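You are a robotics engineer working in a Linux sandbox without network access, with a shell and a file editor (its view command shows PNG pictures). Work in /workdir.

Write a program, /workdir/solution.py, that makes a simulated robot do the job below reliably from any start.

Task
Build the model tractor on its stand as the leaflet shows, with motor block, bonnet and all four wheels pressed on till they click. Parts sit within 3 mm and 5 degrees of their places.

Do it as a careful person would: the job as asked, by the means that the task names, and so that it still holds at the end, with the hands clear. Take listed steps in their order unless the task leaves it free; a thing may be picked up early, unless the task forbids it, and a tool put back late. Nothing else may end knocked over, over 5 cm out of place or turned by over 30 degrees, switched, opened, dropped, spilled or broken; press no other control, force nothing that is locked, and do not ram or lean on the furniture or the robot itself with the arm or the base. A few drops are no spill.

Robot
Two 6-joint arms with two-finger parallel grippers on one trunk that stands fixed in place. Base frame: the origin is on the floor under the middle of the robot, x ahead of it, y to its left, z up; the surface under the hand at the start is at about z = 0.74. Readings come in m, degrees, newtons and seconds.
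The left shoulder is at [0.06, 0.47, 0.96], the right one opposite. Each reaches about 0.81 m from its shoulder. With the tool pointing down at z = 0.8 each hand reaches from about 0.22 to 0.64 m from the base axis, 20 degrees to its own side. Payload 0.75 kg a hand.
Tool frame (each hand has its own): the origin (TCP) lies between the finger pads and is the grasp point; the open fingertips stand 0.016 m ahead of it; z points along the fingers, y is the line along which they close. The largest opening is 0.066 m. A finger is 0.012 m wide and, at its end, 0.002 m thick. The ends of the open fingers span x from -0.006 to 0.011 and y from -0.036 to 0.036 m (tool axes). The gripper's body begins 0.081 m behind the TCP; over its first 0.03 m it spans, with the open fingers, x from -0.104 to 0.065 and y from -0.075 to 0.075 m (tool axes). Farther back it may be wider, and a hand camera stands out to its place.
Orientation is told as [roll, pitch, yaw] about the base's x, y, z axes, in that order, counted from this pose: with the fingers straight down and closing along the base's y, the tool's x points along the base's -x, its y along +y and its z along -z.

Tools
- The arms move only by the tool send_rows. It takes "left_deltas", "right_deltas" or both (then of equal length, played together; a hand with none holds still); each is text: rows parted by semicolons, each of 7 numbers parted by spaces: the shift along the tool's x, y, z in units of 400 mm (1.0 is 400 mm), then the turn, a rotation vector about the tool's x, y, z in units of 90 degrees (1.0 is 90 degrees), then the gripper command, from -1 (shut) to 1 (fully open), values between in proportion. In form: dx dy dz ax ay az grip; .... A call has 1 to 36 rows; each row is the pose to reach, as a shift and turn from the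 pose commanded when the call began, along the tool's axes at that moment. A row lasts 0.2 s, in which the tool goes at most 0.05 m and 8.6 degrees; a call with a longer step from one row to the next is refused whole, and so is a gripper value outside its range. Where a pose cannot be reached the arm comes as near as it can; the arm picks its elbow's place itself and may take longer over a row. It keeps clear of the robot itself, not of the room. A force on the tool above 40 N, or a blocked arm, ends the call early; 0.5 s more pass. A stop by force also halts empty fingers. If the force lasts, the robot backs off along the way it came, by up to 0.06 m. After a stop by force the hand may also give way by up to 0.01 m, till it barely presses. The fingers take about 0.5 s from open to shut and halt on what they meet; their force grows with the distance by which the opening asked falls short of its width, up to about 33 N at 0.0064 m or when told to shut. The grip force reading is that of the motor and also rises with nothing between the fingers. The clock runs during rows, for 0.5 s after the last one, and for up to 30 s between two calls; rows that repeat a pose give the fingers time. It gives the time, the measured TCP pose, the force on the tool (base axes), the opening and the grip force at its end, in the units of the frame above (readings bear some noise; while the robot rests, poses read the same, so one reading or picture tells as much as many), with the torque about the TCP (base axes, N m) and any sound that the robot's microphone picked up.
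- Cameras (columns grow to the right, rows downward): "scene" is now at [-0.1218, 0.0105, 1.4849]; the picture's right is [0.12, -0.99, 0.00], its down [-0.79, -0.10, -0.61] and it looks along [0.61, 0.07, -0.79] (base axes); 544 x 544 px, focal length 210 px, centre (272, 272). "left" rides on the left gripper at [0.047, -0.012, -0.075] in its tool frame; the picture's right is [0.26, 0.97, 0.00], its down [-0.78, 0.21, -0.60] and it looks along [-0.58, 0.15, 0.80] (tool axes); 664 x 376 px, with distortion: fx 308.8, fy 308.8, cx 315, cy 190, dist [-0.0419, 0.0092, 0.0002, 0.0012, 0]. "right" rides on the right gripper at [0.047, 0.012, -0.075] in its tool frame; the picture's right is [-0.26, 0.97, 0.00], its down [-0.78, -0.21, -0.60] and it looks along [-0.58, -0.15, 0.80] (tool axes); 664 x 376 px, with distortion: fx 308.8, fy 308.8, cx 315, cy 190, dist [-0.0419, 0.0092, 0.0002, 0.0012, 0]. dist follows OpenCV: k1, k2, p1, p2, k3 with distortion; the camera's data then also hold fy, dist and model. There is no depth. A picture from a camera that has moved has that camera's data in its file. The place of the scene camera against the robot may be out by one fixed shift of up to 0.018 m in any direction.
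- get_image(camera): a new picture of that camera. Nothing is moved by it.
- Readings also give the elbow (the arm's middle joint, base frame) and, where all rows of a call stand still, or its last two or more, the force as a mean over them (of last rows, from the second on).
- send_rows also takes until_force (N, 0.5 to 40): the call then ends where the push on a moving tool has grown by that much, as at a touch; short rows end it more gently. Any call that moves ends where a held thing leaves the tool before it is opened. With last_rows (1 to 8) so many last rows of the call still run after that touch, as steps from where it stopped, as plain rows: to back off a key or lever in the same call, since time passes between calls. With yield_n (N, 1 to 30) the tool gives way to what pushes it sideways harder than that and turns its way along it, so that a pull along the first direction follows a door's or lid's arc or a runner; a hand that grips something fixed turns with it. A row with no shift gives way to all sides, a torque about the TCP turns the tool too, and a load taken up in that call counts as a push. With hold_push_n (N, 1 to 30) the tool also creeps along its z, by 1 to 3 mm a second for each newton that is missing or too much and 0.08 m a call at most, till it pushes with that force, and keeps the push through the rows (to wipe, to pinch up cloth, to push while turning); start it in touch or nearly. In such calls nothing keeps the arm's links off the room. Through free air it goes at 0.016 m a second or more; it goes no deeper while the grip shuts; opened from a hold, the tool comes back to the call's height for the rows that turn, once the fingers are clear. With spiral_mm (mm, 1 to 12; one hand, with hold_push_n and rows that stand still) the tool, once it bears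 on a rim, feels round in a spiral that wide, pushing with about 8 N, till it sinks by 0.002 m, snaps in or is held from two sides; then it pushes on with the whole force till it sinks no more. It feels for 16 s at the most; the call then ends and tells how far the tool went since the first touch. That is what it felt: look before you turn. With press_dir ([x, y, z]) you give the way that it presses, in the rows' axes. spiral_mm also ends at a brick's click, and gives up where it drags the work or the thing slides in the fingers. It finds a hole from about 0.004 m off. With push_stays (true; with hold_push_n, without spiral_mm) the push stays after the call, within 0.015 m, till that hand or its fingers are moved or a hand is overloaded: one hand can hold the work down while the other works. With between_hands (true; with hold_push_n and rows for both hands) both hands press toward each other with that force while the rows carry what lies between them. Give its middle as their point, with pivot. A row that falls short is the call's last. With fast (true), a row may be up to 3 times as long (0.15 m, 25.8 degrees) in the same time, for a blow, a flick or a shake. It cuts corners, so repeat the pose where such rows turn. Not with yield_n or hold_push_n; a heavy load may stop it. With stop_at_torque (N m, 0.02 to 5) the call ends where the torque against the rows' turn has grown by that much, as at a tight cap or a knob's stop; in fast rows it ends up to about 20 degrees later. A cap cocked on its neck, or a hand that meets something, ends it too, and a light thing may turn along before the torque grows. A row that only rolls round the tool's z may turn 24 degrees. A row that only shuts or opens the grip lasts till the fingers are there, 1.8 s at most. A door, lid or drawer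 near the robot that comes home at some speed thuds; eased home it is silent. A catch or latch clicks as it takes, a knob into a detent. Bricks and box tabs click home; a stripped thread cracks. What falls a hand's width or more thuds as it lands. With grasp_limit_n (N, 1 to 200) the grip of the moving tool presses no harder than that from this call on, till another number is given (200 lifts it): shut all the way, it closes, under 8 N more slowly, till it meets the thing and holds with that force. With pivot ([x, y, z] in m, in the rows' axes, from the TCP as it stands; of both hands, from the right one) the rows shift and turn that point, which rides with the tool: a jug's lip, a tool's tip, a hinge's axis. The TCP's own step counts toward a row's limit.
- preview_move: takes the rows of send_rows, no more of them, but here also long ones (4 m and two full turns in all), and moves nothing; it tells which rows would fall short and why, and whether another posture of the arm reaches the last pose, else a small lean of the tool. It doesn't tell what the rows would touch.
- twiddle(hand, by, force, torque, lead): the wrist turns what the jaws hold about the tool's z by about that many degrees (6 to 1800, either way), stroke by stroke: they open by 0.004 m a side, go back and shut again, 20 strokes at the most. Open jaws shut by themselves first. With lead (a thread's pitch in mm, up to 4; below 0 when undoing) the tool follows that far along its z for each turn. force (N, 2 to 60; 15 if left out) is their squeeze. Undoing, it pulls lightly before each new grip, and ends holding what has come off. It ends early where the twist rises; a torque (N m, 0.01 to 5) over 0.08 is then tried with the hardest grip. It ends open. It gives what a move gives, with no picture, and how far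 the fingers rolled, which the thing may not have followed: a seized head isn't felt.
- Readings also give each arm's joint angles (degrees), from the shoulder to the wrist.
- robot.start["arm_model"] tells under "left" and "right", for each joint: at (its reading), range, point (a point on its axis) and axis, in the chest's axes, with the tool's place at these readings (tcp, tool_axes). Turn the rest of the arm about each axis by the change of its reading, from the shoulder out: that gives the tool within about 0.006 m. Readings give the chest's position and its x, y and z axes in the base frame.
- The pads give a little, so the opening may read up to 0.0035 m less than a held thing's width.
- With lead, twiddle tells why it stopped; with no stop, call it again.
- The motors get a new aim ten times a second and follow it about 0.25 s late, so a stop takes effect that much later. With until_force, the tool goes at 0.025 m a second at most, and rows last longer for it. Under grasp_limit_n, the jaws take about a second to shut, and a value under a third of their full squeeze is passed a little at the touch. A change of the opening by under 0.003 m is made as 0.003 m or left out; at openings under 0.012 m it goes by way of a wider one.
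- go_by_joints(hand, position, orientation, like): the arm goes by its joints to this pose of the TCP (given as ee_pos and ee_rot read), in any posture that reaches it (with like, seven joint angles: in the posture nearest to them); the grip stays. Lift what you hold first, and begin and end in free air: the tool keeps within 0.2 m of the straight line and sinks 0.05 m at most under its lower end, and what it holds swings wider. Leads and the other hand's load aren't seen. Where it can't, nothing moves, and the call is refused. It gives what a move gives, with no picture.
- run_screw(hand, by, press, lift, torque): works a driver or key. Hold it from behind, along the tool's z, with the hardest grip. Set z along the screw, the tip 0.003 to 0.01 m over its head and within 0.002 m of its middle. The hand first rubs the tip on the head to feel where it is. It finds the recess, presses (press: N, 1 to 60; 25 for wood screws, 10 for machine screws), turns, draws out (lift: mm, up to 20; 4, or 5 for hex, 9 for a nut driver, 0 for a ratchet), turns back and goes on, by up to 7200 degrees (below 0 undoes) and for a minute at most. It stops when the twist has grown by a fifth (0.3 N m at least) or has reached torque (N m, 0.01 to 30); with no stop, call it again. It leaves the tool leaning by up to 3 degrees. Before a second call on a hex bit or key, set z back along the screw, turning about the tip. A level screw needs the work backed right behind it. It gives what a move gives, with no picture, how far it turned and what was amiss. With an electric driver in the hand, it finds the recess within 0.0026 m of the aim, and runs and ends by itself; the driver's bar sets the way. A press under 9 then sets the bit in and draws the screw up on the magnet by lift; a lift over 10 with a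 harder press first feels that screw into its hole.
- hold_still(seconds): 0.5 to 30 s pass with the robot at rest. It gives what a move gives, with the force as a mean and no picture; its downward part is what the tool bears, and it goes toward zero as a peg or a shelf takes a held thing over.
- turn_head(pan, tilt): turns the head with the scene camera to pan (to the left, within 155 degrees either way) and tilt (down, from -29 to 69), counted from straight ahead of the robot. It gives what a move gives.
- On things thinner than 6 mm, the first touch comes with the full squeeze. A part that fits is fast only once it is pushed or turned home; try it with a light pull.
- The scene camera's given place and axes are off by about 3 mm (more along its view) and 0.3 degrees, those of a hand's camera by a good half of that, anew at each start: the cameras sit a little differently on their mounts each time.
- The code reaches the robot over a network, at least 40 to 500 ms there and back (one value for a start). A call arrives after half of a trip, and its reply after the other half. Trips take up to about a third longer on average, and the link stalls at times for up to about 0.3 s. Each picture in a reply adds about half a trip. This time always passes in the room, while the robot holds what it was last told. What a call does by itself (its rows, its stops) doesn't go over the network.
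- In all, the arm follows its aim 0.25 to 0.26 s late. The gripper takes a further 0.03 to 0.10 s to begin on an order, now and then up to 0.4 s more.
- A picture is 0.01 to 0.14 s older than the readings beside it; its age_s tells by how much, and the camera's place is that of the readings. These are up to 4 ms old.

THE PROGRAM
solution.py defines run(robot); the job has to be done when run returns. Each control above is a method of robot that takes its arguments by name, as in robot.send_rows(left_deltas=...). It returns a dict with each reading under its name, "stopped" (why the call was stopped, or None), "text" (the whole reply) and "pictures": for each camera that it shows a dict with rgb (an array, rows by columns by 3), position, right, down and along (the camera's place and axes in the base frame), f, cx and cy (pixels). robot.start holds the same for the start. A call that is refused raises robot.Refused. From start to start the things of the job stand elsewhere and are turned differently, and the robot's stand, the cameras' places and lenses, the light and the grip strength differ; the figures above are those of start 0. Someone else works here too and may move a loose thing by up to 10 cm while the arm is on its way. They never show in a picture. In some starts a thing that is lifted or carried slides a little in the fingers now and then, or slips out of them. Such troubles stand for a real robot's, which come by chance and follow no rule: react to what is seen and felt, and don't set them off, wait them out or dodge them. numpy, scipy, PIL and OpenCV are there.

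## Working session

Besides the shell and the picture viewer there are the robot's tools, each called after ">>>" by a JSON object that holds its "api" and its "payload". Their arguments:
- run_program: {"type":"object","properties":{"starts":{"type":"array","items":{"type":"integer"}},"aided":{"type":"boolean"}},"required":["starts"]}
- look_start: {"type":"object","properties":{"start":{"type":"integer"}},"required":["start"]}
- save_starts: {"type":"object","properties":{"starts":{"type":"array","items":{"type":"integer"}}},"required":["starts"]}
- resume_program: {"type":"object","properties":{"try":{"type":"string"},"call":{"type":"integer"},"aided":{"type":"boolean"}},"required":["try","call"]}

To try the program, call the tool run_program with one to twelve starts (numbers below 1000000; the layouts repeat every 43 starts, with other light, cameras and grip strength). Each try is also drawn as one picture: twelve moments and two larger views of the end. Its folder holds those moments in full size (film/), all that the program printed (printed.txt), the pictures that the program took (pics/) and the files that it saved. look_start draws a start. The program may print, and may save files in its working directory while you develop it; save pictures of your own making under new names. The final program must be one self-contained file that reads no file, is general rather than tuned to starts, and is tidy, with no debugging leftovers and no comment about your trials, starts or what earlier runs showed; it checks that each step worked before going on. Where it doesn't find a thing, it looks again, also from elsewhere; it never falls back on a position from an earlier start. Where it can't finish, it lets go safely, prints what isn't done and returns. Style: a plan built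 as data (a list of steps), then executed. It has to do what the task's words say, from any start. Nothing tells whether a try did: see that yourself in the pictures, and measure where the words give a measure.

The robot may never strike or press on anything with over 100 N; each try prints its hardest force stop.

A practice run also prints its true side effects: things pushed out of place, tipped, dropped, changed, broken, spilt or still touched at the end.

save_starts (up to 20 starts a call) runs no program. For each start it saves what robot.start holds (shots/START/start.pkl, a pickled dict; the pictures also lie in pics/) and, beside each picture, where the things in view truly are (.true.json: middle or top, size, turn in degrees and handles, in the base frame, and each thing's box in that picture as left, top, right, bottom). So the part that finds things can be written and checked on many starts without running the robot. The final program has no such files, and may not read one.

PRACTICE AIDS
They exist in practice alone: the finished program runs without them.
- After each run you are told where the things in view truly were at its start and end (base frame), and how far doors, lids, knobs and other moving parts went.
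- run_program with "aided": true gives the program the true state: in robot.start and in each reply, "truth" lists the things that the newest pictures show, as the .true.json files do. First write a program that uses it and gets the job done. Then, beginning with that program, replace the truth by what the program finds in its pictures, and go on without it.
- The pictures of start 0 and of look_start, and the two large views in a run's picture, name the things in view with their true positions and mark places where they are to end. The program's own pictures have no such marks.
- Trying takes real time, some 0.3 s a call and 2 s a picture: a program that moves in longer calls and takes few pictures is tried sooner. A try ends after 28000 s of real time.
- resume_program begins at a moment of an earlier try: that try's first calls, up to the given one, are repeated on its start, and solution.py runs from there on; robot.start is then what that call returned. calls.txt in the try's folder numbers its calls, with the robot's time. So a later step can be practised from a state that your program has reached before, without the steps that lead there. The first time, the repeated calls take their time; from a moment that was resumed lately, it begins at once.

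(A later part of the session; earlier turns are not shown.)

>>> {"api": "run_program", "payload": {"starts": [86,91,93,94,98,100,106,108,112,119,121,123], "aided": true}}

```text
start 86: the program ran to its end; ended at 333 s after 119 calls; force stops 0; side effects: none; picture: runs/019_start86/film.png
truly, at the start (base frame, m): tractor chassis on its stand middle [0.418, -0.015, 0.784], turned -90.0 degrees; radiator grille middle [0.477, 0.219, 0.764], turned 105.0 degrees; dash and fuel tank middle [0.319, 0.201, 0.771], turned -85.0 degrees; steering wheel middle [0.459, -0.159, 0.757], turned 114.0 degrees; exhaust stack middle [0.578, -0.138, 0.764], turned 51.0 degrees; air cleaner middle [0.449, -0.25, 0.76], turned -3.0 degrees; brown tractor seat middle [0.339, 0.382, 0.761], turned 171.0 degrees; roll bar middle [0.306, -0.187, 0.789], turned -91.0 degrees; front ballast middle [0.347, 0.085, 0.749], turned -165.0 degrees; mudguard middle [0.537, 0.156, 0.766], turned 69.0 degrees; mudguard middle [0.386, -0.199, 0.766], turned 19.0 degrees; grey motor block middle [0.513, 0.276, 0.763], turned -107.0 degrees; teal bonnet middle [0.519, -0.307, 0.76], turned 37.0 degrees; rear tractor wheel middle [0.416, 0.329, 0.791], turned 7.0 degrees; front tractor wheel middle [0.312, 0.321, 0.773], turned 5.0 degrees; rear tractor wheel middle [0.413, -0.368, 0.791], turned 3.0 degrees
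truly, at the end (base frame, m): tractor chassis on its stand middle [0.367, -0.006, 0.784], turned -92.0 degrees; radiator grille middle [0.477, 0.219, 0.764], turned 105.0 degrees; dash and fuel tank middle [0.319, 0.201, 0.771], turned -85.0 degrees; steering wheel middle [0.459, -0.159, 0.757], turned 114.0 degrees; exhaust stack middle [0.578, -0.138, 0.764], turned 51.0 degrees; air cleaner middle [0.449, -0.25, 0.76], turned -3.0 degrees; brown tractor seat middle [0.339, 0.382, 0.761], turned 171.0 degrees; roll bar middle [0.306, -0.187, 0.789], turned -91.0 degrees; front ballast middle [0.347, 0.085, 0.749], turned -165.0 degrees; mudguard middle [0.537, 0.156, 0.766], turned 69.0 degrees; mudguard middle [0.386, -0.199, 0.766], turned 19.0 degrees; grey motor block middle [0.513, 0.276, 0.763], turned -107.0 degrees; teal bonnet middle [0.519, -0.307, 0.76], turned 37.0 degrees; rear tractor wheel middle [0.416, 0.329, 0.791], turned 7.0 degrees; front tractor wheel middle [0.312, 0.321, 0.773], turned 5.0 degrees; rear tractor wheel middle [0.413, -0.368, 0.791], turned 3.0 degrees
END ['fit the motor block']

start 91: the program ran to its end; ended at 3102 s after 1049 calls; force stops 0; side effects: none; picture: runs/019_start91/film.png
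truly, at the start (base frame, m): tractor chassis on its stand middle [0.468, -0.015, 0.784], turned -90.0 degrees; radiator grille middle [0.538, 0.102, 0.748], turned -175.0 degrees; dash and fuel tank middle [0.256, 0.268, 0.755], turned 166.0 degrees; steering wheel middle [0.453, -0.182, 0.757], turned -90.0 degrees; exhaust stack middle [0.62, -0.219, 0.764], turned -41.0 degrees; air cleaner middle [0.498, -0.195, 0.76], turned 130.0 degrees; brown tractor seat middle [0.482, 0.142, 0.766], turned -72.0 degrees; roll bar middle [0.353, -0.182, 0.789], turned -90.0 degrees; front ballast middle [0.473, 0.263, 0.758], turned -71.0 degrees; mudguard middle [0.397, 0.284, 0.766], turned -89.0 degrees; mudguard middle [0.529, -0.142, 0.755], turned -90.0 degrees; grey motor block middle [0.587, 0.243, 0.763], turned -79.0 degrees; teal bonnet middle [0.594, -0.298, 0.76], turned -147.0 degrees; rear tractor wheel middle [0.462, 0.339, 0.791], turned 5.0 degrees; front tractor wheel middle [0.357, 0.334, 0.773], turned 3.0 degrees; rear tractor wheel middle [0.463, -0.361, 0.791], turned 5.0 degrees
truly, at the end (base frame, m): tractor chassis on its stand middle [0.366, -0.014, 0.784], turned -89.0 degrees; radiator grille middle [0.302, -0.016, 0.821], turned -89.0 degrees; steering wheel middle [0.453, -0.182, 0.757], turned -90.0 degrees; exhaust stack middle [0.62, -0.219, 0.764], turned -41.0 degrees; air cleaner middle [0.498, -0.195, 0.76], turned 130.0 degrees; brown tractor seat middle [0.438, -0.029, 0.836], turned -90.0 degrees; roll bar middle [0.353, -0.182, 0.789], turned -90.0 degrees; front ballast middle [0.279, -0.016, 0.805], turned 91.0 degrees; mudguard middle [0.397, 0.284, 0.766], turned -89.0 degrees; mudguard middle [0.401, -0.296, 0.766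], turned 89.0 degrees; grey motor block middle [0.343, -0.014, 0.825], turned -88.0 degrees; teal bonnet middle [0.333, -0.015, 0.847], turned -89.0 degrees; rear tractor wheel middle [0.424, 0.036, 0.806], turned 2.0 degrees; front tractor wheel middle [0.307, 0.028, 0.788], turned 1.0 degrees; rear tractor wheel middle [0.427, -0.063, 0.806], turned 1.0 degrees; front tractor wheel middle [0.309, -0.058, 0.788], turned 1.0 degrees
END ['fit the left mudguard', 'TIME UP']

start 93: the program ran to its end; ended at 79 s after 54 calls; force stops 0; side effects: none; picture: runs/019_start93/film.png
truly, at the start (base frame, m): tractor chassis on its stand middle [0.468, -0.015, 0.784], turned -90.0 degrees; radiator grille middle [0.264, 0.364, 0.748], turned 98.0 degrees; dash and fuel tank middle [0.318, 0.185, 0.771], turned 79.0 degrees; steering wheel middle [0.515, -0.158, 0.757], turned 24.0 degrees; exhaust stack middle [0.601, -0.184, 0.773], turned 38.0 degrees; air cleaner middle [0.519, -0.284, 0.76], turned 22.0 degrees; brown tractor seat middle [0.417, 0.255, 0.766], turned -68.0 degrees; roll bar middle [0.375, -0.157, 0.789], turned -96.0 degrees; front ballast middle [0.357, 0.148, 0.758], turned -68.0 degrees; mudguard middle [0.297, 0.256, 0.766], turned -157.0 degrees; mudguard middle [0.367, -0.229, 0.766], turned -25.0 degrees; grey motor block middle [0.594, 0.209, 0.757], turned -2.0 degrees; teal bonnet middle [0.656, -0.315, 0.751], turned -154.0 degrees; rear tractor wheel middle [0.45, 0.326, 0.791], turned -4.0 degrees; front tractor wheel middle [0.345, 0.331, 0.773], turned -4.0 degrees; rear tractor wheel middle [0.467, -0.346, 0.791], turned -2.0 degrees
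truly, at the end (base frame, m): tractor chassis on its stand middle [0.468, -0.015, 0.784], turned -90.0 degrees; radiator grille middle [0.264, 0.364, 0.748], turned 98.0 degrees; dash and fuel tank middle [0.318, 0.185, 0.771], turned 79.0 degrees; steering wheel middle [0.515, -0.158, 0.757], turned 24.0 degrees; exhaust stack middle [0.601, -0.184, 0.773], turned 38.0 degrees; air cleaner middle [0.519, -0.284, 0.76], turned 22.0 degrees; brown tractor seat middle [0.417, 0.255, 0.766], turned -68.0 degrees; roll bar middle [0.375, -0.157, 0.789], turned -96.0 degrees; front ballast middle [0.357, 0.148, 0.758], turned -68.0 degrees; mudguard middle [0.297, 0.256, 0.766], turned -157.0 degrees; mudguard middle [0.367, -0.229, 0.766], turned -25.0 degrees; grey motor block middle [0.594, 0.209, 0.757], turned -2.0 degrees; teal bonnet middle [0.656, -0.315, 0.751], turned -154.0 degrees; rear tractor wheel middle [0.45, 0.326, 0.791], turned -4.0 degrees; front tractor wheel middle [0.345, 0.331, 0.773], turned -4.0 degrees; rear tractor wheel middle [0.467, -0.346, 0.791], turned -2.0 degrees
truly, parts that move: left front tractor axle turns from 0 (shut) to 360 (open) degrees: -0 at the start, -0 to -0 on the way, -0 at the end
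END ['find the chassis and the parts']

start 94: the program ran to its end; ended at 2756 s after 1092 calls; force stops 0; side effects: none; picture: runs/019_start94/film.png
truly, at the start (base frame, m): tractor chassis on its stand middle [0.439, 0.023, 0.784], turned -91.0 degrees; radiator grille middle [0.601, 0.143, 0.761], turned 111.0 degrees; dash and fuel tank middle [0.367, 0.436, 0.762], turned -101.0 degrees; steering wheel middle [0.551, -0.134, 0.757], turned -28.0 degrees; exhaust stack middle [0.674, -0.119, 0.746], turned 90.0 degrees; air cleaner middle [0.504, -0.223, 0.76], turned 16.0 degrees; brown tractor seat middle [0.57, 0.286, 0.766], turned 139.0 degrees; roll bar middle [0.403, -0.132, 0.789], turned -90.0 degrees; front ballast middle [0.417, 0.149, 0.755], turned 59.0 degrees; mudguard middle [0.495, 0.181, 0.766], turned -117.0 degrees; mudguard middle [0.461, -0.243, 0.766], turned -9.0 degrees; grey motor block middle [0.643, 0.299, 0.763], turned 171.0 degrees; teal bonnet middle [0.667, -0.211, 0.757], turned -43.0 degrees; rear tractor wheel middle [0.531, 0.376, 0.791], turned -1.0 degrees; front tractor wheel middle [0.426, 0.375, 0.773], turned -1.0 degrees; rear tractor wheel middle [0.513, -0.311, 0.791], turned 4.0 degrees
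truly, at the end (base frame, m): tractor chassis on its stand middle [0.362, -0.011, 0.783], turned -86.0 degrees; radiator grille middle [0.297, -0.015, 0.819], turned -85.0 degrees; dash and fuel tank middle [0.381, -0.009, 0.841], turned -86.0 degrees; steering wheel middle [0.391, -0.009, 0.862], turned -76.0 degrees; exhaust stack middle [0.674, -0.119, 0.746], turned 90.0 degrees; air cleaner middle [0.343, -0.007, 0.86], turned 142.0 degrees; brown tractor seat middle [0.422, -0.006, 0.837], turned -86.0 degrees; roll bar middle [0.446, -0.005, 0.86], turned 94.0 degrees; front ballast middle [0.275, -0.017, 0.803], turned -85.0 degrees; mudguard middle [0.419, 0.026, 0.837], turned 94.0 degrees; mudguard middle [0.423, -0.039, 0.837], turned -86.0 degrees; grey motor block middle [0.338, -0.012, 0.824], turned -86.0 degrees; teal bonnet middle [0.328, -0.013, 0.846], turned -86.0 degrees; rear tractor wheel middle [0.418, 0.042, 0.806], turned -177.0 degrees; front tractor wheel middle [0.301, 0.029, 0.786], turned 5.0 degrees; rear tractor wheel middle [0.425, -0.055, 0.806], turned -176.0 degrees
END ['fit the exhaust']

start 98: the program ran to its end; ended at 2418 s after 1034 calls; force stops 1, the hardest at 40 N; side effects: none; picture: runs/019_start98/film.png
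truly, at the start (base frame, m): tractor chassis on its stand middle [0.417, 0.032, 0.784], turned 84.0 degrees; radiator grille middle [0.309, 0.207, 0.764], turned -38.0 degrees; dash and fuel tank middle [0.434, 0.159, 0.771], turned 64.0 degrees; steering wheel middle [0.478, -0.155, 0.757], turned -52.0 degrees; exhaust stack middle [0.55, -0.114, 0.773], turned 80.0 degrees; air cleaner middle [0.526, -0.167, 0.76], turned -92.0 degrees; brown tractor seat middle [0.416, 0.231, 0.766], turned -144.0 degrees; roll bar middle [0.354, -0.137, 0.789], turned -92.0 degrees; front ballast middle [0.371, 0.252, 0.758], turned 92.0 degrees; mudguard middle [0.305, 0.261, 0.766], turned 86.0 degrees; mudguard middle [0.312, -0.227, 0.766], turned -172.0 degrees; grey motor block middle [0.605, 0.303, 0.757], turned 0.0 degrees; teal bonnet middle [0.603, -0.242, 0.759], turned -45.0 degrees; rear tractor wheel middle [0.456, 0.377, 0.791], turned -1.0 degrees; front tractor wheel middle [0.351, 0.373, 0.773], turned 0.0 degrees; rear tractor wheel middle [0.457, -0.32, 0.791], turned 2.0 degrees
truly, at the end (base frame, m): tractor chassis on its stand middle [0.348, -0.006, 0.784], turned 85.0 degrees; radiator grille middle [0.412, -0.012, 0.821], turned 85.0 degrees; dash and fuel tank middle [0.328, -0.005, 0.842], turned 87.0 degrees; steering wheel middle [0.318, -0.004, 0.863], turned 104.0 degrees; exhaust stack middle [0.55, -0.114, 0.773], turned 80.0 degrees; air cleaner middle [0.362, -0.015, 0.847], turned -79.0 degrees; brown tractor seat middle [0.288, -0.001, 0.837], turned 85.0 degrees; roll bar middle [0.264, 0.001, 0.86], turned 84.0 degrees; front ballast middle [0.435, -0.014, 0.805], turned 85.0 degrees; mudguard middle [0.286, -0.034, 0.837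], turned -96.0 degrees; mudguard middle [0.291, 0.032, 0.837], turned 86.0 degrees; grey motor block middle [0.371, -0.008, 0.825], turned 85.0 degrees; teal bonnet middle [0.475, -0.215, 0.76], turned -112.0 degrees; rear tractor wheel middle [0.293, 0.047, 0.806], turned 175.0 degrees; front tractor wheel middle [0.402, -0.055, 0.788], turned -5.0 degrees; rear tractor wheel middle [0.284, -0.049, 0.806], turned 175.0 degrees
END ['fit the bonnet', 'fit the air cleaner']

start 100: the program ran to its end; ended at 2386 s after 995 calls; force stops 0; side effects: none; picture: runs/019_start100/film.png
truly, at the start (base frame, m): tractor chassis on its stand middle [0.372, 0.022, 0.784], turned 72.0 degrees; radiator grille middle [0.378, 0.331, 0.764], turned 166.0 degrees; dash and fuel tank middle [0.446, 0.216, 0.771], turned -115.0 degrees; steering wheel middle [0.406, -0.246, 0.757], turned -78.0 degrees; exhaust stack middle [0.508, -0.168, 0.773], turned -147.0 degrees; air cleaner middle [0.459, -0.134, 0.76], turned 88.0 degrees; brown tractor seat middle [0.424, 0.457, 0.755], turned 54.0 degrees; roll bar middle [0.306, -0.137, 0.789], turned -91.0 degrees; front ballast middle [0.306, 0.244, 0.758], turned -93.0 degrees; mudguard middle [0.506, 0.163, 0.766], turned -20.0 degrees; mudguard middle [0.343, -0.25, 0.766], turned 7.0 degrees; grey motor block middle [0.577, 0.296, 0.757], turned 0.0 degrees; teal bonnet middle [0.559, -0.293, 0.758], turned -31.0 degrees; rear tractor wheel middle [0.413, 0.381, 0.791], turned 1.0 degrees; front tractor wheel middle [0.308, 0.377, 0.773], turned 1.0 degrees; rear tractor wheel middle [0.413, -0.317, 0.791], turned 5.0 degrees
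truly, at the end (base frame, m): tractor chassis on its stand middle [0.359, 0.021, 0.784], turned 76.0 degrees; radiator grille middle [0.421, 0.006, 0.821], turned 76.0 degrees; dash and fuel tank middle [0.339, 0.026, 0.842], turned 77.0 degrees; steering wheel middle [0.329, 0.028, 0.863], turned 47.0 degrees; exhaust stack middle [0.41, 0.013, 0.874], turned 145.0 degrees; air cleaner middle [0.374, 0.012, 0.861], turned 170.0 degrees; brown tractor seat middle [0.299, 0.036, 0.837], turned 77.0 degrees; roll bar middle [0.276, 0.042, 0.86], turned 76.0 degrees; front ballast middle [0.443, 0.0, 0.805], turned -104.0 degrees; mudguard middle [0.309, 0.067, 0.837], turned 76.0 degrees; mudguard middle [0.293, 0.003, 0.837], turned -104.0 degrees; grey motor block middle [0.381, 0.016, 0.825], turned 76.0 degrees; teal bonnet middle [0.39, 0.013, 0.847], turned 76.0 degrees; rear tractor wheel middle [0.312, 0.082, 0.806], turned -14.0 degrees; front tractor wheel middle [0.405, -0.035, 0.788], turned 166.0 degrees; rear tractor wheel middle [0.289, -0.012, 0.806], turned 165.0 degrees
END []

start 106: the program ran to its end; ended at 328 s after 113 calls; force stops 0; side effects: none; picture: runs/019_start106/film.png
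truly, at the start (base frame, m): tractor chassis on its stand middle [0.482, -0.04, 0.784], turned -92.0 degrees; radiator grille middle [0.455, 0.141, 0.764], turned 19.0 degrees; dash and fuel tank middle [0.467, 0.291, 0.771], turned 156.0 degrees; steering wheel middle [0.461, -0.263, 0.757], turned 3.0 degrees; exhaust stack middle [0.551, -0.143, 0.773], turned 8.0 degrees; air cleaner middle [0.502, -0.159, 0.76], turned 88.0 degrees; brown tractor seat middle [0.359, 0.098, 0.762], turned -7.0 degrees; roll bar middle [0.353, -0.182, 0.789], turned -90.0 degrees; front ballast middle [0.331, 0.195, 0.758], turned 48.0 degrees; mudguard middle [0.298, 0.114, 0.766], turned -179.0 degrees; mudguard middle [0.316, -0.195, 0.766], turned 8.0 degrees; grey motor block middle [0.619, 0.241, 0.755], turned 41.0 degrees; teal bonnet middle [0.609, -0.285, 0.758], turned -22.0 degrees; rear tractor wheel middle [0.454, 0.333, 0.791], turned 2.0 degrees; front tractor wheel middle [0.349, 0.329, 0.773], turned 1.0 degrees; rear tractor wheel middle [0.463, -0.361, 0.791], turned 3.0 degrees
truly, at the end (base frame, m): tractor chassis on its stand middle [0.368, 0.008, 0.784], turned -92.0 degrees; radiator grille middle [0.455, 0.141, 0.764], turned 19.0 degrees; dash and fuel tank middle [0.467, 0.291, 0.771], turned 156.0 degrees; steering wheel middle [0.461, -0.263, 0.757], turned 3.0 degrees; exhaust stack middle [0.551, -0.143, 0.773], turned 8.0 degrees; air cleaner middle [0.502, -0.159, 0.76], turned 88.0 degrees; brown tractor seat middle [0.359, 0.098, 0.762], turned -7.0 degrees; roll bar middle [0.353, -0.182, 0.789], turned -90.0 degrees; front ballast middle [0.331, 0.195, 0.758], turned 48.0 degrees; mudguard middle [0.298, 0.114, 0.766], turned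 -179.0 degrees; mudguard middle [0.316, -0.195, 0.766], turned 8.0 degrees; grey motor block middle [0.619, 0.241, 0.755], turned 41.0 degrees; teal bonnet middle [0.609, -0.285, 0.758], turned -22.0 degrees; rear tractor wheel middle [0.454, 0.333, 0.791], turned 2.0 degrees; front tractor wheel middle [0.349, 0.329, 0.773], turned 1.0 degrees; rear tractor wheel middle [0.463, -0.361, 0.791], turned 3.0 degrees
truly, parts that move: left front tractor axle turns from 0 (shut) to 360 (open) degrees: -0 at the start, -0 to -0 on the way, -0 at the end
END ['fit the motor block']

start 108: the program ran to its end; ended at 2285 s after 932 calls; force stops 0; side effects: none; picture: runs/019_start108/film.png
truly, at the start (base frame, m): tractor chassis on its stand middle [0.425, -0.04, 0.784], turned -90.0 degrees; radiator grille middle [0.347, 0.191, 0.764], turned 5.0 degrees; dash and fuel tank middle [0.406, 0.134, 0.771], turned -86.0 degrees; steering wheel middle [0.482, -0.15, 0.757], turned 134.0 degrees; exhaust stack middle [0.606, -0.145, 0.764], turned 68.0 degrees; air cleaner middle [0.491, -0.195, 0.76], turned 177.0 degrees; brown tractor seat middle [0.428, 0.252, 0.766], turned 46.0 degrees; roll bar middle [0.353, -0.182, 0.789], turned -90.0 degrees; front ballast middle [0.393, 0.183, 0.758], turned 87.0 degrees; mudguard middle [0.326, 0.148, 0.766], turned -89.0 degrees; mudguard middle [0.312, -0.288, 0.766], turned -150.0 degrees; grey motor block middle [0.609, 0.187, 0.763], turned 4.0 degrees; teal bonnet middle [0.609, -0.262, 0.758], turned 24.0 degrees; rear tractor wheel middle [0.461, 0.327, 0.791], turned 2.0 degrees; front tractor wheel middle [0.356, 0.316, 0.773], turned 3.0 degrees; rear tractor wheel middle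 [0.463, -0.361, 0.791], turned 3.0 degrees
truly, at the end (base frame, m): tractor chassis on its stand middle [0.37, -0.003, 0.784], turned -90.0 degrees; radiator grille middle [0.306, -0.003, 0.821], turned -91.0 degrees; dash and fuel tank middle [0.391, -0.003, 0.842], turned -89.0 degrees; steering wheel middle [0.401, -0.003, 0.863], turned 15.0 degrees; exhaust stack middle [0.606, -0.145, 0.764], turned 68.0 degrees; air cleaner middle [0.356, 0.049, 0.757], turned -1.0 degrees; brown tractor seat middle [0.431, -0.003, 0.837], turned -91.0 degrees; roll bar middle [0.455, -0.004, 0.86], turned 89.0 degrees; front ballast middle [0.283, -0.003, 0.805], turned 91.0 degrees; mudguard middle [0.43, -0.037, 0.837], turned -92.0 degrees; mudguard middle [0.431, 0.029, 0.837], turned 90.0 degrees; grey motor block middle [0.347, -0.003, 0.825], turned -90.0 degrees; teal bonnet middle [0.664, -0.241, 0.751], turned 18.0 degrees; rear tractor wheel middle [0.431, 0.045, 0.806], turned 0.0 degrees; front tractor wheel middle [0.313, 0.04, 0.788], turned 180.0 degrees; rear tractor wheel middle [0.43, -0.052, 0.806], turned 180.0 degrees
END ['fit the bonnet', 'fit the air cleaner']

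start 112: the program ran to its end; ended at 3011 s after 1134 calls; force stops 0; side effects: none; picture: runs/019_start112/film.png
truly, at the start (base frame, m): tractor chassis on its stand middle [0.387, -0.009, 0.784], turned 1.0 degrees; radiator grille middle [0.408, 0.273, 0.764], turned -128.0 degrees; dash and fuel tank middle [0.267, 0.19, 0.771], turned 78.0 degrees; steering wheel middle [0.454, -0.164, 0.757], turned -161.0 degrees; exhaust stack middle [0.569, -0.128, 0.764], turned 139.0 degrees; air cleaner middle [0.423, -0.304, 0.76], turned 84.0 degrees; brown tractor seat middle [0.392, 0.383, 0.762], turned 148.0 degrees; roll bar middle [0.303, -0.182, 0.789], turned -90.0 degrees; front ballast middle [0.411, 0.196, 0.758], turned 3.0 degrees; mudguard middle [0.337, 0.242, 0.766], turned 89.0 degrees; mudguard middle [0.343, -0.181, 0.766], turned -164.0 degrees; grey motor block middle [0.567, 0.216, 0.755], turned 6.0 degrees; teal bonnet middle [0.495, -0.296, 0.76], turned -176.0 degrees; rear tractor wheel middle [0.413, 0.331, 0.791], turned 3.0 degrees; front tractor wheel middle [0.308, 0.327, 0.773], turned 2.0 degrees; rear tractor wheel middle [0.413, -0.361, 0.791], turned 4.0 degrees
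truly, at the end (base frame, m): tractor chassis on its stand middle [0.387, -0.008, 0.784], turned 0.0 degrees; radiator grille middle [0.388, -0.072, 0.821], turned 0.0 degrees; dash and fuel tank middle [0.387, 0.013, 0.842], turned 1.0 degrees; steering wheel middle [0.387, 0.023, 0.863], turned 166.0 degrees; exhaust stack middle [0.396, -0.05, 0.874], turned -138.0 degrees; air cleaner middle [0.382, -0.025, 0.861], turned 66.0 degrees; brown tractor seat middle [0.387, 0.053, 0.837], turned -1.0 degrees; roll bar middle [0.387, 0.077, 0.86], turned -180.0 degrees; front ballast middle [0.388, -0.095, 0.805], turned 0.0 degrees; mudguard middle [0.42, 0.053, 0.837], turned 0.0 degrees; mudguard middle [0.354, 0.052, 0.837], turned 179.0 degrees; grey motor block middle [0.388, -0.031, 0.825], turned 0.0 degrees; teal bonnet middle [0.387, -0.04, 0.847], turned 1.0 degrees; rear tractor wheel middle [0.435, 0.053, 0.806], turned 90.0 degrees; front tractor wheel middle [0.344, -0.066, 0.788], turned -90.0 degrees; rear tractor wheel middle [0.339, 0.052, 0.806], turned 90.0 degrees
truly, parts that move: left front tractor axle turns from 0 (shut) to 360 (open) degrees: 2.7 at the start, -6.8 to 2.7 on the way, -6.8 at the end; right rear tractor axle turns from 0 (shut) to 360 (open) degrees: -0.6 at the start, -0.6 to -0.6 on the way, -0.6 at the end; left rear tractor axle turns from 0 (shut) to 360 (open) degrees: 34.8 at the start, 34.7 to 34.8 on the way, 34.7 at the end
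END ['fit the exhaust']

start 119: the program ran to its end; ended at 1927 s after 800 calls; force stops 0; side effects: none; picture: runs/019_start119/film.png
truly, at the start (base frame, m): tractor chassis on its stand middle [0.45, -0.072, 0.784], turned -75.0 degrees; radiator grille middle [0.38, 0.083, 0.764], turned -140.0 degrees; dash and fuel tank middle [0.31, 0.216, 0.755], turned 14.0 degrees; steering wheel middle [0.53, -0.218, 0.757], turned -139.0 degrees; exhaust stack middle [0.614, -0.174, 0.764], turned 161.0 degrees; air cleaner middle [0.567, -0.279, 0.76], turned 17.0 degrees; brown tractor seat middle [0.41, 0.36, 0.754], turned -26.0 degrees; roll bar middle [0.423, -0.24, 0.789], turned -90.0 degrees; front ballast middle [0.505, 0.231, 0.758], turned 23.0 degrees; mudguard middle [0.366, 0.159, 0.766], turned -23.0 degrees; mudguard middle [0.341, -0.24, 0.757], turned 0.0 degrees; grey motor block middle [0.648, 0.17, 0.763], turned -16.0 degrees; teal bonnet middle [0.652, -0.343, 0.76], turned -122.0 degrees; rear tractor wheel middle [0.513, 0.281, 0.791], turned 3.0 degrees; front tractor wheel middle [0.408, 0.277, 0.773], turned 2.0 degrees; rear tractor wheel middle [0.532, -0.419, 0.791], turned 4.0 degrees
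truly, at the end (base frame, m): tractor chassis on its stand middle [0.38, -0.079, 0.784], turned -76.0 degrees; radiator grille middle [0.318, -0.095, 0.821], turned -76.0 degrees; dash and fuel tank middle [0.399, -0.074, 0.842], turned -75.0 degrees; steering wheel middle [0.409, -0.072, 0.863], turned 172.0 degrees; exhaust stack middle [0.331, -0.097, 0.874], turned -66.0 degrees; air cleaner middle [0.362, -0.079, 0.861], turned -96.0 degrees; brown tractor seat middle [0.439, -0.065, 0.837], turned -78.0 degrees; roll bar middle [0.462, -0.059, 0.86], turned 104.0 degrees; front ballast middle [0.295, -0.101, 0.805], turned -76.0 degrees; mudguard middle [0.43, -0.033, 0.837], turned 104.0 degrees; mudguard middle [0.446, -0.097, 0.837], turned -76.0 degrees; teal bonnet middle [0.348, -0.087, 0.847], turned -75.0 degrees; rear tractor wheel middle [0.426, -0.018, 0.806], turned -166.0 degrees; front tractor wheel middle [0.313, -0.051, 0.788], turned -166.0 degrees; rear tractor wheel middle [0.45, -0.112, 0.806], turned -166.0 degrees; front tractor wheel middle [0.334, -0.135, 0.788], turned -166.0 degrees
truly, parts that move: left front tractor axle turns from 0 (shut) to 360 (open) degrees: -0 at the start, -0.3 to -0 on the way, -0.3 at the end; left rear tractor axle turns from 0 (shut) to 360 (open) degrees: 0 at the start, -11.9 to 1.7 on the way, -11.9 at the end; right front tractor axle turns from 0 (shut) to 360 (open) degrees: -0 at the start, -0 to 1.4 on the way, 1.4 at the end; right rear tractor axle turns from 0 (shut) to 360 (open) degrees: -0 at the start, -0 to 2.8 on the way, 2.2 at the end
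END []

start 121: the program ran to its end; ended at 1927 s after 799 calls; force stops 0; side effects: none; picture: runs/019_start121/film.png
truly, at the start (base frame, m): tractor chassis on its stand middle [0.392, 0.025, 0.784], turned -85.0 degrees; radiator grille middle [0.499, 0.314, 0.764], turned 95.0 degrees; dash and fuel tank middle [0.28, 0.344, 0.75], turned 119.0 degrees; steering wheel middle [0.453, -0.132, 0.757], turned -90.0 degrees; exhaust stack middle [0.559, -0.11, 0.773], turned -4.0 degrees; air cleaner middle [0.528, -0.174, 0.76], turned 115.0 degrees; brown tractor seat middle [0.382, 0.458, 0.749], turned 165.0 degrees; roll bar middle [0.353, -0.132, 0.789], turned -90.0 degrees; front ballast middle [0.534, 0.152, 0.758], turned 108.0 degrees; mudguard middle [0.391, 0.305, 0.766], turned -67.0 degrees; mudguard middle [0.318, -0.225, 0.766], turned 52.0 degrees; grey motor block middle [0.642, 0.306, 0.754], turned 155.0 degrees; teal bonnet middle [0.591, -0.223, 0.76], turned -3.0 degrees; rear tractor wheel middle [0.475, 0.372, 0.791], turned 2.0 degrees; front tractor wheel middle [0.37, 0.367, 0.773], turned 1.0 degrees; rear tractor wheel middle [0.463, -0.311, 0.791], turned 4.0 degrees
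truly, at the end (base frame, m): tractor chassis on its stand middle [0.362, -0.01, 0.784], turned -79.0 degrees; radiator grille middle [0.3, -0.022, 0.821], turned -79.0 degrees; dash and fuel tank middle [0.382, -0.006, 0.842], turned -78.0 degrees; steering wheel middle [0.392, -0.004, 0.863], turned 131.0 degrees; exhaust stack middle [0.313, -0.025, 0.874], turned 95.0 degrees; air cleaner middle [0.345, -0.008, 0.861], turned 56.0 degrees; brown tractor seat middle [0.422, 0.002, 0.837], turned -79.0 degrees; roll bar middle [0.446, 0.007, 0.86], turned 101.0 degrees; front ballast middle [0.277, -0.027, 0.805], turned 101.0 degrees; mudguard middle [0.415, 0.034, 0.837], turned 100.0 degrees; mudguard middle [0.428, -0.031, 0.837], turned -79.0 degrees; grey motor block middle [0.34, -0.014, 0.825], turned -79.0 degrees; teal bonnet middle [0.33, -0.016, 0.847], turned -78.0 degrees; rear tractor wheel middle [0.412, 0.049, 0.806], turned -169.0 degrees; front tractor wheel middle [0.297, 0.021, 0.788], turned -169.0 degrees; rear tractor wheel middle [0.431, -0.045, 0.806], turned -169.0 degrees
END []

start 123: the program ran to its end; ended at 2053 s after 838 calls; force stops 0; side effects: none; picture: runs/019_start123/film.png
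truly, at the start (base frame, m): tractor chassis on its stand middle [0.468, -0.015, 0.784], turned -90.0 degrees; radiator grille middle [0.527, 0.193, 0.764], turned -4.0 degrees; dash and fuel tank middle [0.461, 0.387, 0.767], turned 108.0 degrees; steering wheel middle [0.524, -0.186, 0.757], turned -12.0 degrees; exhaust stack middle [0.621, -0.209, 0.764], turned 71.0 degrees; air cleaner middle [0.487, -0.27, 0.76], turned 120.0 degrees; brown tractor seat middle [0.442, 0.07, 0.754], turned 171.0 degrees; roll bar middle [0.348, -0.159, 0.789], turned -89.0 degrees; front ballast middle [0.464, 0.241, 0.758], turned -140.0 degrees; mudguard middle [0.581, 0.158, 0.766], turned 8.0 degrees; mudguard middle [0.301, -0.152, 0.766], turned -13.0 degrees; grey motor block middle [0.647, 0.249, 0.754], turned 26.0 degrees; teal bonnet middle [0.62, -0.265, 0.757], turned -84.0 degrees; rear tractor wheel middle [0.477, 0.333, 0.791], turned 6.0 degrees; front tractor wheel middle [0.372, 0.323, 0.773], turned 5.0 degrees; rear tractor wheel middle [0.462, -0.335, 0.791], turned 5.0 degrees
truly, at the end (base frame, m): tractor chassis on its stand middle [0.353, -0.023, 0.784], turned -87.0 degrees; radiator grille middle [0.289, -0.027, 0.821], turned -87.0 degrees; dash and fuel tank middle [0.373, -0.022, 0.842], turned -87.0 degrees; steering wheel middle [0.383, -0.022, 0.863], turned -97.0 degrees; exhaust stack middle [0.302, -0.031, 0.874], turned 125.0 degrees; air cleaner middle [0.335, -0.019, 0.861], turned -56.0 degrees; brown tractor seat middle [0.413, -0.02, 0.837], turned -85.0 degrees; roll bar middle [0.438, -0.019, 0.86], turned 94.0 degrees; front ballast middle [0.266, -0.027, 0.805], turned -87.0 degrees; mudguard middle [0.411, 0.013,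 0.837], turned 92.0 degrees; mudguard middle [0.414, -0.053, 0.837], turned -87.0 degrees; grey motor block middle [0.33, -0.024, 0.825], turned -87.0 degrees; teal bonnet middle [0.32, -0.025, 0.847], turned -86.0 degrees; rear tractor wheel middle [0.41, 0.028, 0.806], turned 3.0 degrees; front tractor wheel middle [0.293, 0.017, 0.788], turned -177.0 degrees; rear tractor wheel middle [0.415, -0.068, 0.806], turned 3.0 degrees
truly, parts that move: right front tractor axle turns from 0 (shut) to 360 (open) degrees: -0 at the start, -0 to -0 on the way, 0 at the end; left front tractor axle turns from 0 (shut) to 360 (open) degrees: -0 at the start, -0 to -0 on the way, -0 at the end; right rear tractor axle turns from 0 (shut) to 360 (open) degrees: 0 at the start, 0 to 6.4 on the way, 6.4 at the end; left rear tractor axle turns from 0 (shut) to 360 (open) degrees: -0 at the start, -0 to 4.9 on the way, 4.9 at the end
END []
```

```bash
cd /workdir; ls runs | tail -15; grep -E "TROUBLE|FAILED|END|Traceback" runs/019_start*/dev.txt | cut -c1-220
```

```text
017_start73
017_start82
018_start58
019_start100
019_start106
019_start108
019_start112
019_start119
019_start121
019_start123
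019_start86
019_start91
019_start93
019_start94
019_start98
runs/019_start100/dev.txt:1394 #567 TROUBLE fit the right front wheel: the front wheel has slid in the fingers
runs/019_start100/dev.txt:2386 #995 END []
runs/019_start106/dev.txt: 187 #86 TROUBLE fit the motor block: there is no way to take the motor block
runs/019_start106/dev.txt: 218 #92 TROUBLE fit the motor block: there is no way to take the motor block
runs/019_start106/dev.txt: 247 #98 TROUBLE fit the motor block: there is no way to take the motor block
runs/019_start106/dev.txt: 276 #104 TROUBLE fit the motor block: there is no way to take the motor block
runs/019_start106/dev.txt: 304 #110 TROUBLE fit the motor block: there is no way to take the motor block
runs/019_start106/dev.txt: 322 #112 FAILED fit the motor block
runs/019_start106/dev.txt: 328 #113 END ['fit the motor block']
runs/019_start108/dev.txt: 574 #243 TROUBLE fit the bonnet: the bonnet slipped out of the fingers
runs/019_start108/dev.txt: 628 #263 TROUBLE fit the bonnet: the bonnet slipped out of the fingers
runs/019_start108/dev.txt: 686 #284 TROUBLE fit the bonnet: the fingers did not close on the bonnet as they should
runs/019_start108/dev.txt: 738 #303 TROUBLE fit the bonnet: the bonnet slipped out of the fingers
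runs/019_start108/dev.txt: 776 #316 TROUBLE fit the bonnet: there is no way to take the bonnet
runs/019_start108/dev.txt: 783 #318 FAILED fit the bonnet
runs/019_start108/dev.txt:1565 #642 TROUBLE fit the left mudguard: the mudguard does not go on
runs/019_start108/dev.txt:2024 #836 TROUBLE fit the air cleaner: the air cleaner does not sit on its place
runs/019_start108/dev.txt:2129 #884 TROUBLE fit the air cleaner: the air cleaner does not sit on its place
runs/019_start108/dev.txt:2187 #906 TROUBLE fit the air cleaner: the air cleaner is no longer where it was
runs/019_start108/dev.txt:2228 #917 TROUBLE fit the air cleaner: the air cleaner is no longer where it was
runs/019_start108/dev.txt:2269 #928 TROUBLE fit the air cleaner: the air cleaner is no longer where it was
runs/019_start108/dev.txt:2278 #931 FAILED fit the air cleaner
runs/019_start108/dev.txt:2285 #932 END ['fit the bonnet', 'fit the air cleaner']
runs/019_start112/dev.txt: 862 #338 TROUBLE press the rear wheels home: not both wheels have clicked
runs/019_start112/dev.txt: 934 #369 TROUBLE press the rear wheels home: not both wheels have clicked
runs/019_start112/dev.txt:2090 #828 TROUBLE fit the exhaust: the exhaust does not sit on its place
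runs/019_start112/dev.txt:2361 #921 TROUBLE fit the exhaust: the fingers did not close on the exhaust as they should
runs/019_start112/dev.txt:2559 #993 TROUBLE fit the exhaust: there is no way to take the exhaust
runs/019_start112/dev.txt:2816 #1075 TROUBLE fit the exhaust: the exhaust is not to be seen
runs/019_start112/dev.txt:2995 #1131 TROUBLE fit the exhaust: the exhaust is not to be seen
runs/019_start112/dev.txt:3003 #1133 FAILED fit the exhaust
runs/019_start112/dev.txt:3011 #1134 END ['fit the exhaust']
runs/019_start119/dev.txt:1926 #800 END []
runs/019_start121/dev.txt:1927 #799 END []
runs/019_start123/dev.txt:1449 #582 TROUBLE fit the right mudguard: the mudguard slipped out of the fingers
runs/019_start123/dev.txt:2053 #838 END []
runs/019_start86/dev.txt: 177 #83 TROUBLE fit the motor block: there is no way to take the motor block
runs/019_start86/dev.txt: 211 #91 TROUBLE fit the motor block: there is no way to take the motor block
runs/019_start86/dev.txt: 244 #99 TROUBLE fit the motor block: there is no way to take the motor block
runs/019_start86/dev.txt: 276 #107 TROUBLE fit the motor block: there is no way to take the motor block
runs/019_start86/dev.txt: 308 #115 TROUBLE fit the motor block: there is no way to take the motor block
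runs/019_start86/dev.txt: 328 #118 FAILED fit the motor block
runs/019_start86/dev.txt: 333 #119 END ['fit the motor block']
runs/019_start91/dev.txt: 733 #270 TROUBLE fit the bonnet: the fingers did not close on the bonnet as they should
runs/019_start91/dev.txt:1846 #668 TROUBLE fit the left mudguard: the mudguard does not go on
runs/019_start91/dev.txt:2071 #738 TROUBLE fit the left mudguard: the seat is not to be seen
runs/019_start91/dev.txt:2320 #834 TROUBLE fit the left mudguard: the mudguard does not go on
runs/019_start91/dev.txt:2476 #879 TROUBLE fit the left mudguard: the seat is not to be seen
runs/019_start91/dev.txt:2618 #918 TROUBLE fit the left mudguard: the seat is not to be seen
runs/019_start91/dev.txt:2634 #921 FAILED fit the left mudguard
runs/019_start91/dev.txt:2786 #963 TROUBLE fit the right mudguard: the seat is not to be seen
runs/019_start91/dev.txt:2933 #1003 TROUBLE fit the right mudguard: the seat is not to be seen
runs/019_start91/dev.txt:3092 #1048 TROUBLE fit the right mudguard: the seat is not to be seen
runs/019_start91/dev.txt:3102 #1049 END ['fit the left mudguard', 'TIME UP']
runs/019_start93/dev.txt:  19 #13 TROUBLE find the chassis and the parts: the chassis is not to be seen
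runs/019_start93/dev.txt:  33 #23 TROUBLE find the chassis and the parts: the chassis is not to be seen
runs/019_start93/dev.txt:  47 #33 TROUBLE find the chassis and the parts: the chassis is not to be seen
runs/019_start93/dev.txt:  61 #43 TROUBLE find the chassis and the parts: the chassis is not to be seen
runs/019_start93/dev.txt:  74 #53 TROUBLE find the chassis and the parts: the chassis is not to be seen
runs/019_start93/dev.txt:  74 #53 FAILED find the chassis and the parts
runs/019_start93/dev.txt:  79 #54 END ['find the chassis and the parts']
runs/019_start94/dev.txt: 182 #83 TROUBLE fit the motor block: the motor block is no longer where it was
runs/019_start94/dev.txt:2052 #852 TROUBLE fit the exhaust: the exhaust is not to be seen
runs/019_start94/dev.txt:2224 #911 TROUBLE fit the exhaust: the exhaust is not to be seen
runs/019_start94/dev.txt:2391 #969 TROUBLE fit the exhaust: the exhaust is not to be seen
runs/019_start94/dev.txt:2564 #1027 TROUBLE fit the exhaust: the exhaust is not to be seen
runs/019_start94/dev.txt:2738 #1088 TROUBLE fit the exhaust: there is no way to take the exhaust
runs/019_start94/dev.txt:2748 #1091 FAILED fit the exhaust
runs/019_start94/dev.txt:2756 #1092 END ['fit the exhaust']
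runs/019_start98/dev.txt: 482 #220 TROUBLE fit the bonnet: the bonnet slipped out of the fingers
runs/019_start98/dev.txt: 553 #251 TROUBLE fit the bonnet: the bonnet slipped out of the fingers
runs/019_start98/dev.txt: 603 #271 TROUBLE fit the bonnet: the bonnet slipped out of the fingers
runs/019_start98/dev.txt: 654 #291 TROUBLE fit the bonnet: the bonnet slipped out of the fingers
runs/019_start98/dev.txt: 714 #313 TROUBLE fit the bonnet: the bonnet slipped out of the fingers
runs/019_start98/dev.txt: 720 #317 FAILED fit the bonnet
runs/019_start98/dev.txt:1128 #474 TROUBLE fit the left front wheel: the front wheel does not sit on its place
runs/019_start98/dev.txt:1200 #507 TROUBLE fit the right front wheel: there is no free way for the hand
runs/019_start98/dev.txt:1735 #722 TROUBLE fit the left mudguard: the mudguard has slid in the fingers
runs/019_start98/dev.txt:2075 #887 TROUBLE fit the air cleaner: the air cleaner does not sit on its place
runs/019_start98/dev.txt:2134 #930 TROUBLE fit the air cleaner: the air cleaner is not to be seen
runs/019_start98/dev.txt:2208 #962 TROUBLE fit the air cleaner: the air cleaner is not to be seen
runs/019_start98/dev.txt:2319 #998 TROUBLE fit the air cleaner: the air cleaner is not to be seen
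runs/019_start98/dev.txt:2376 #1030 TROUBLE fit the air cleaner: the air cleaner is not to be seen
runs/019_start98/dev.txt:2411 #1033 FAILED fit the air cleaner
runs/019_start98/dev.txt:2418 #1034 END ['fit the bonnet', 'fit the air cleaner']
```

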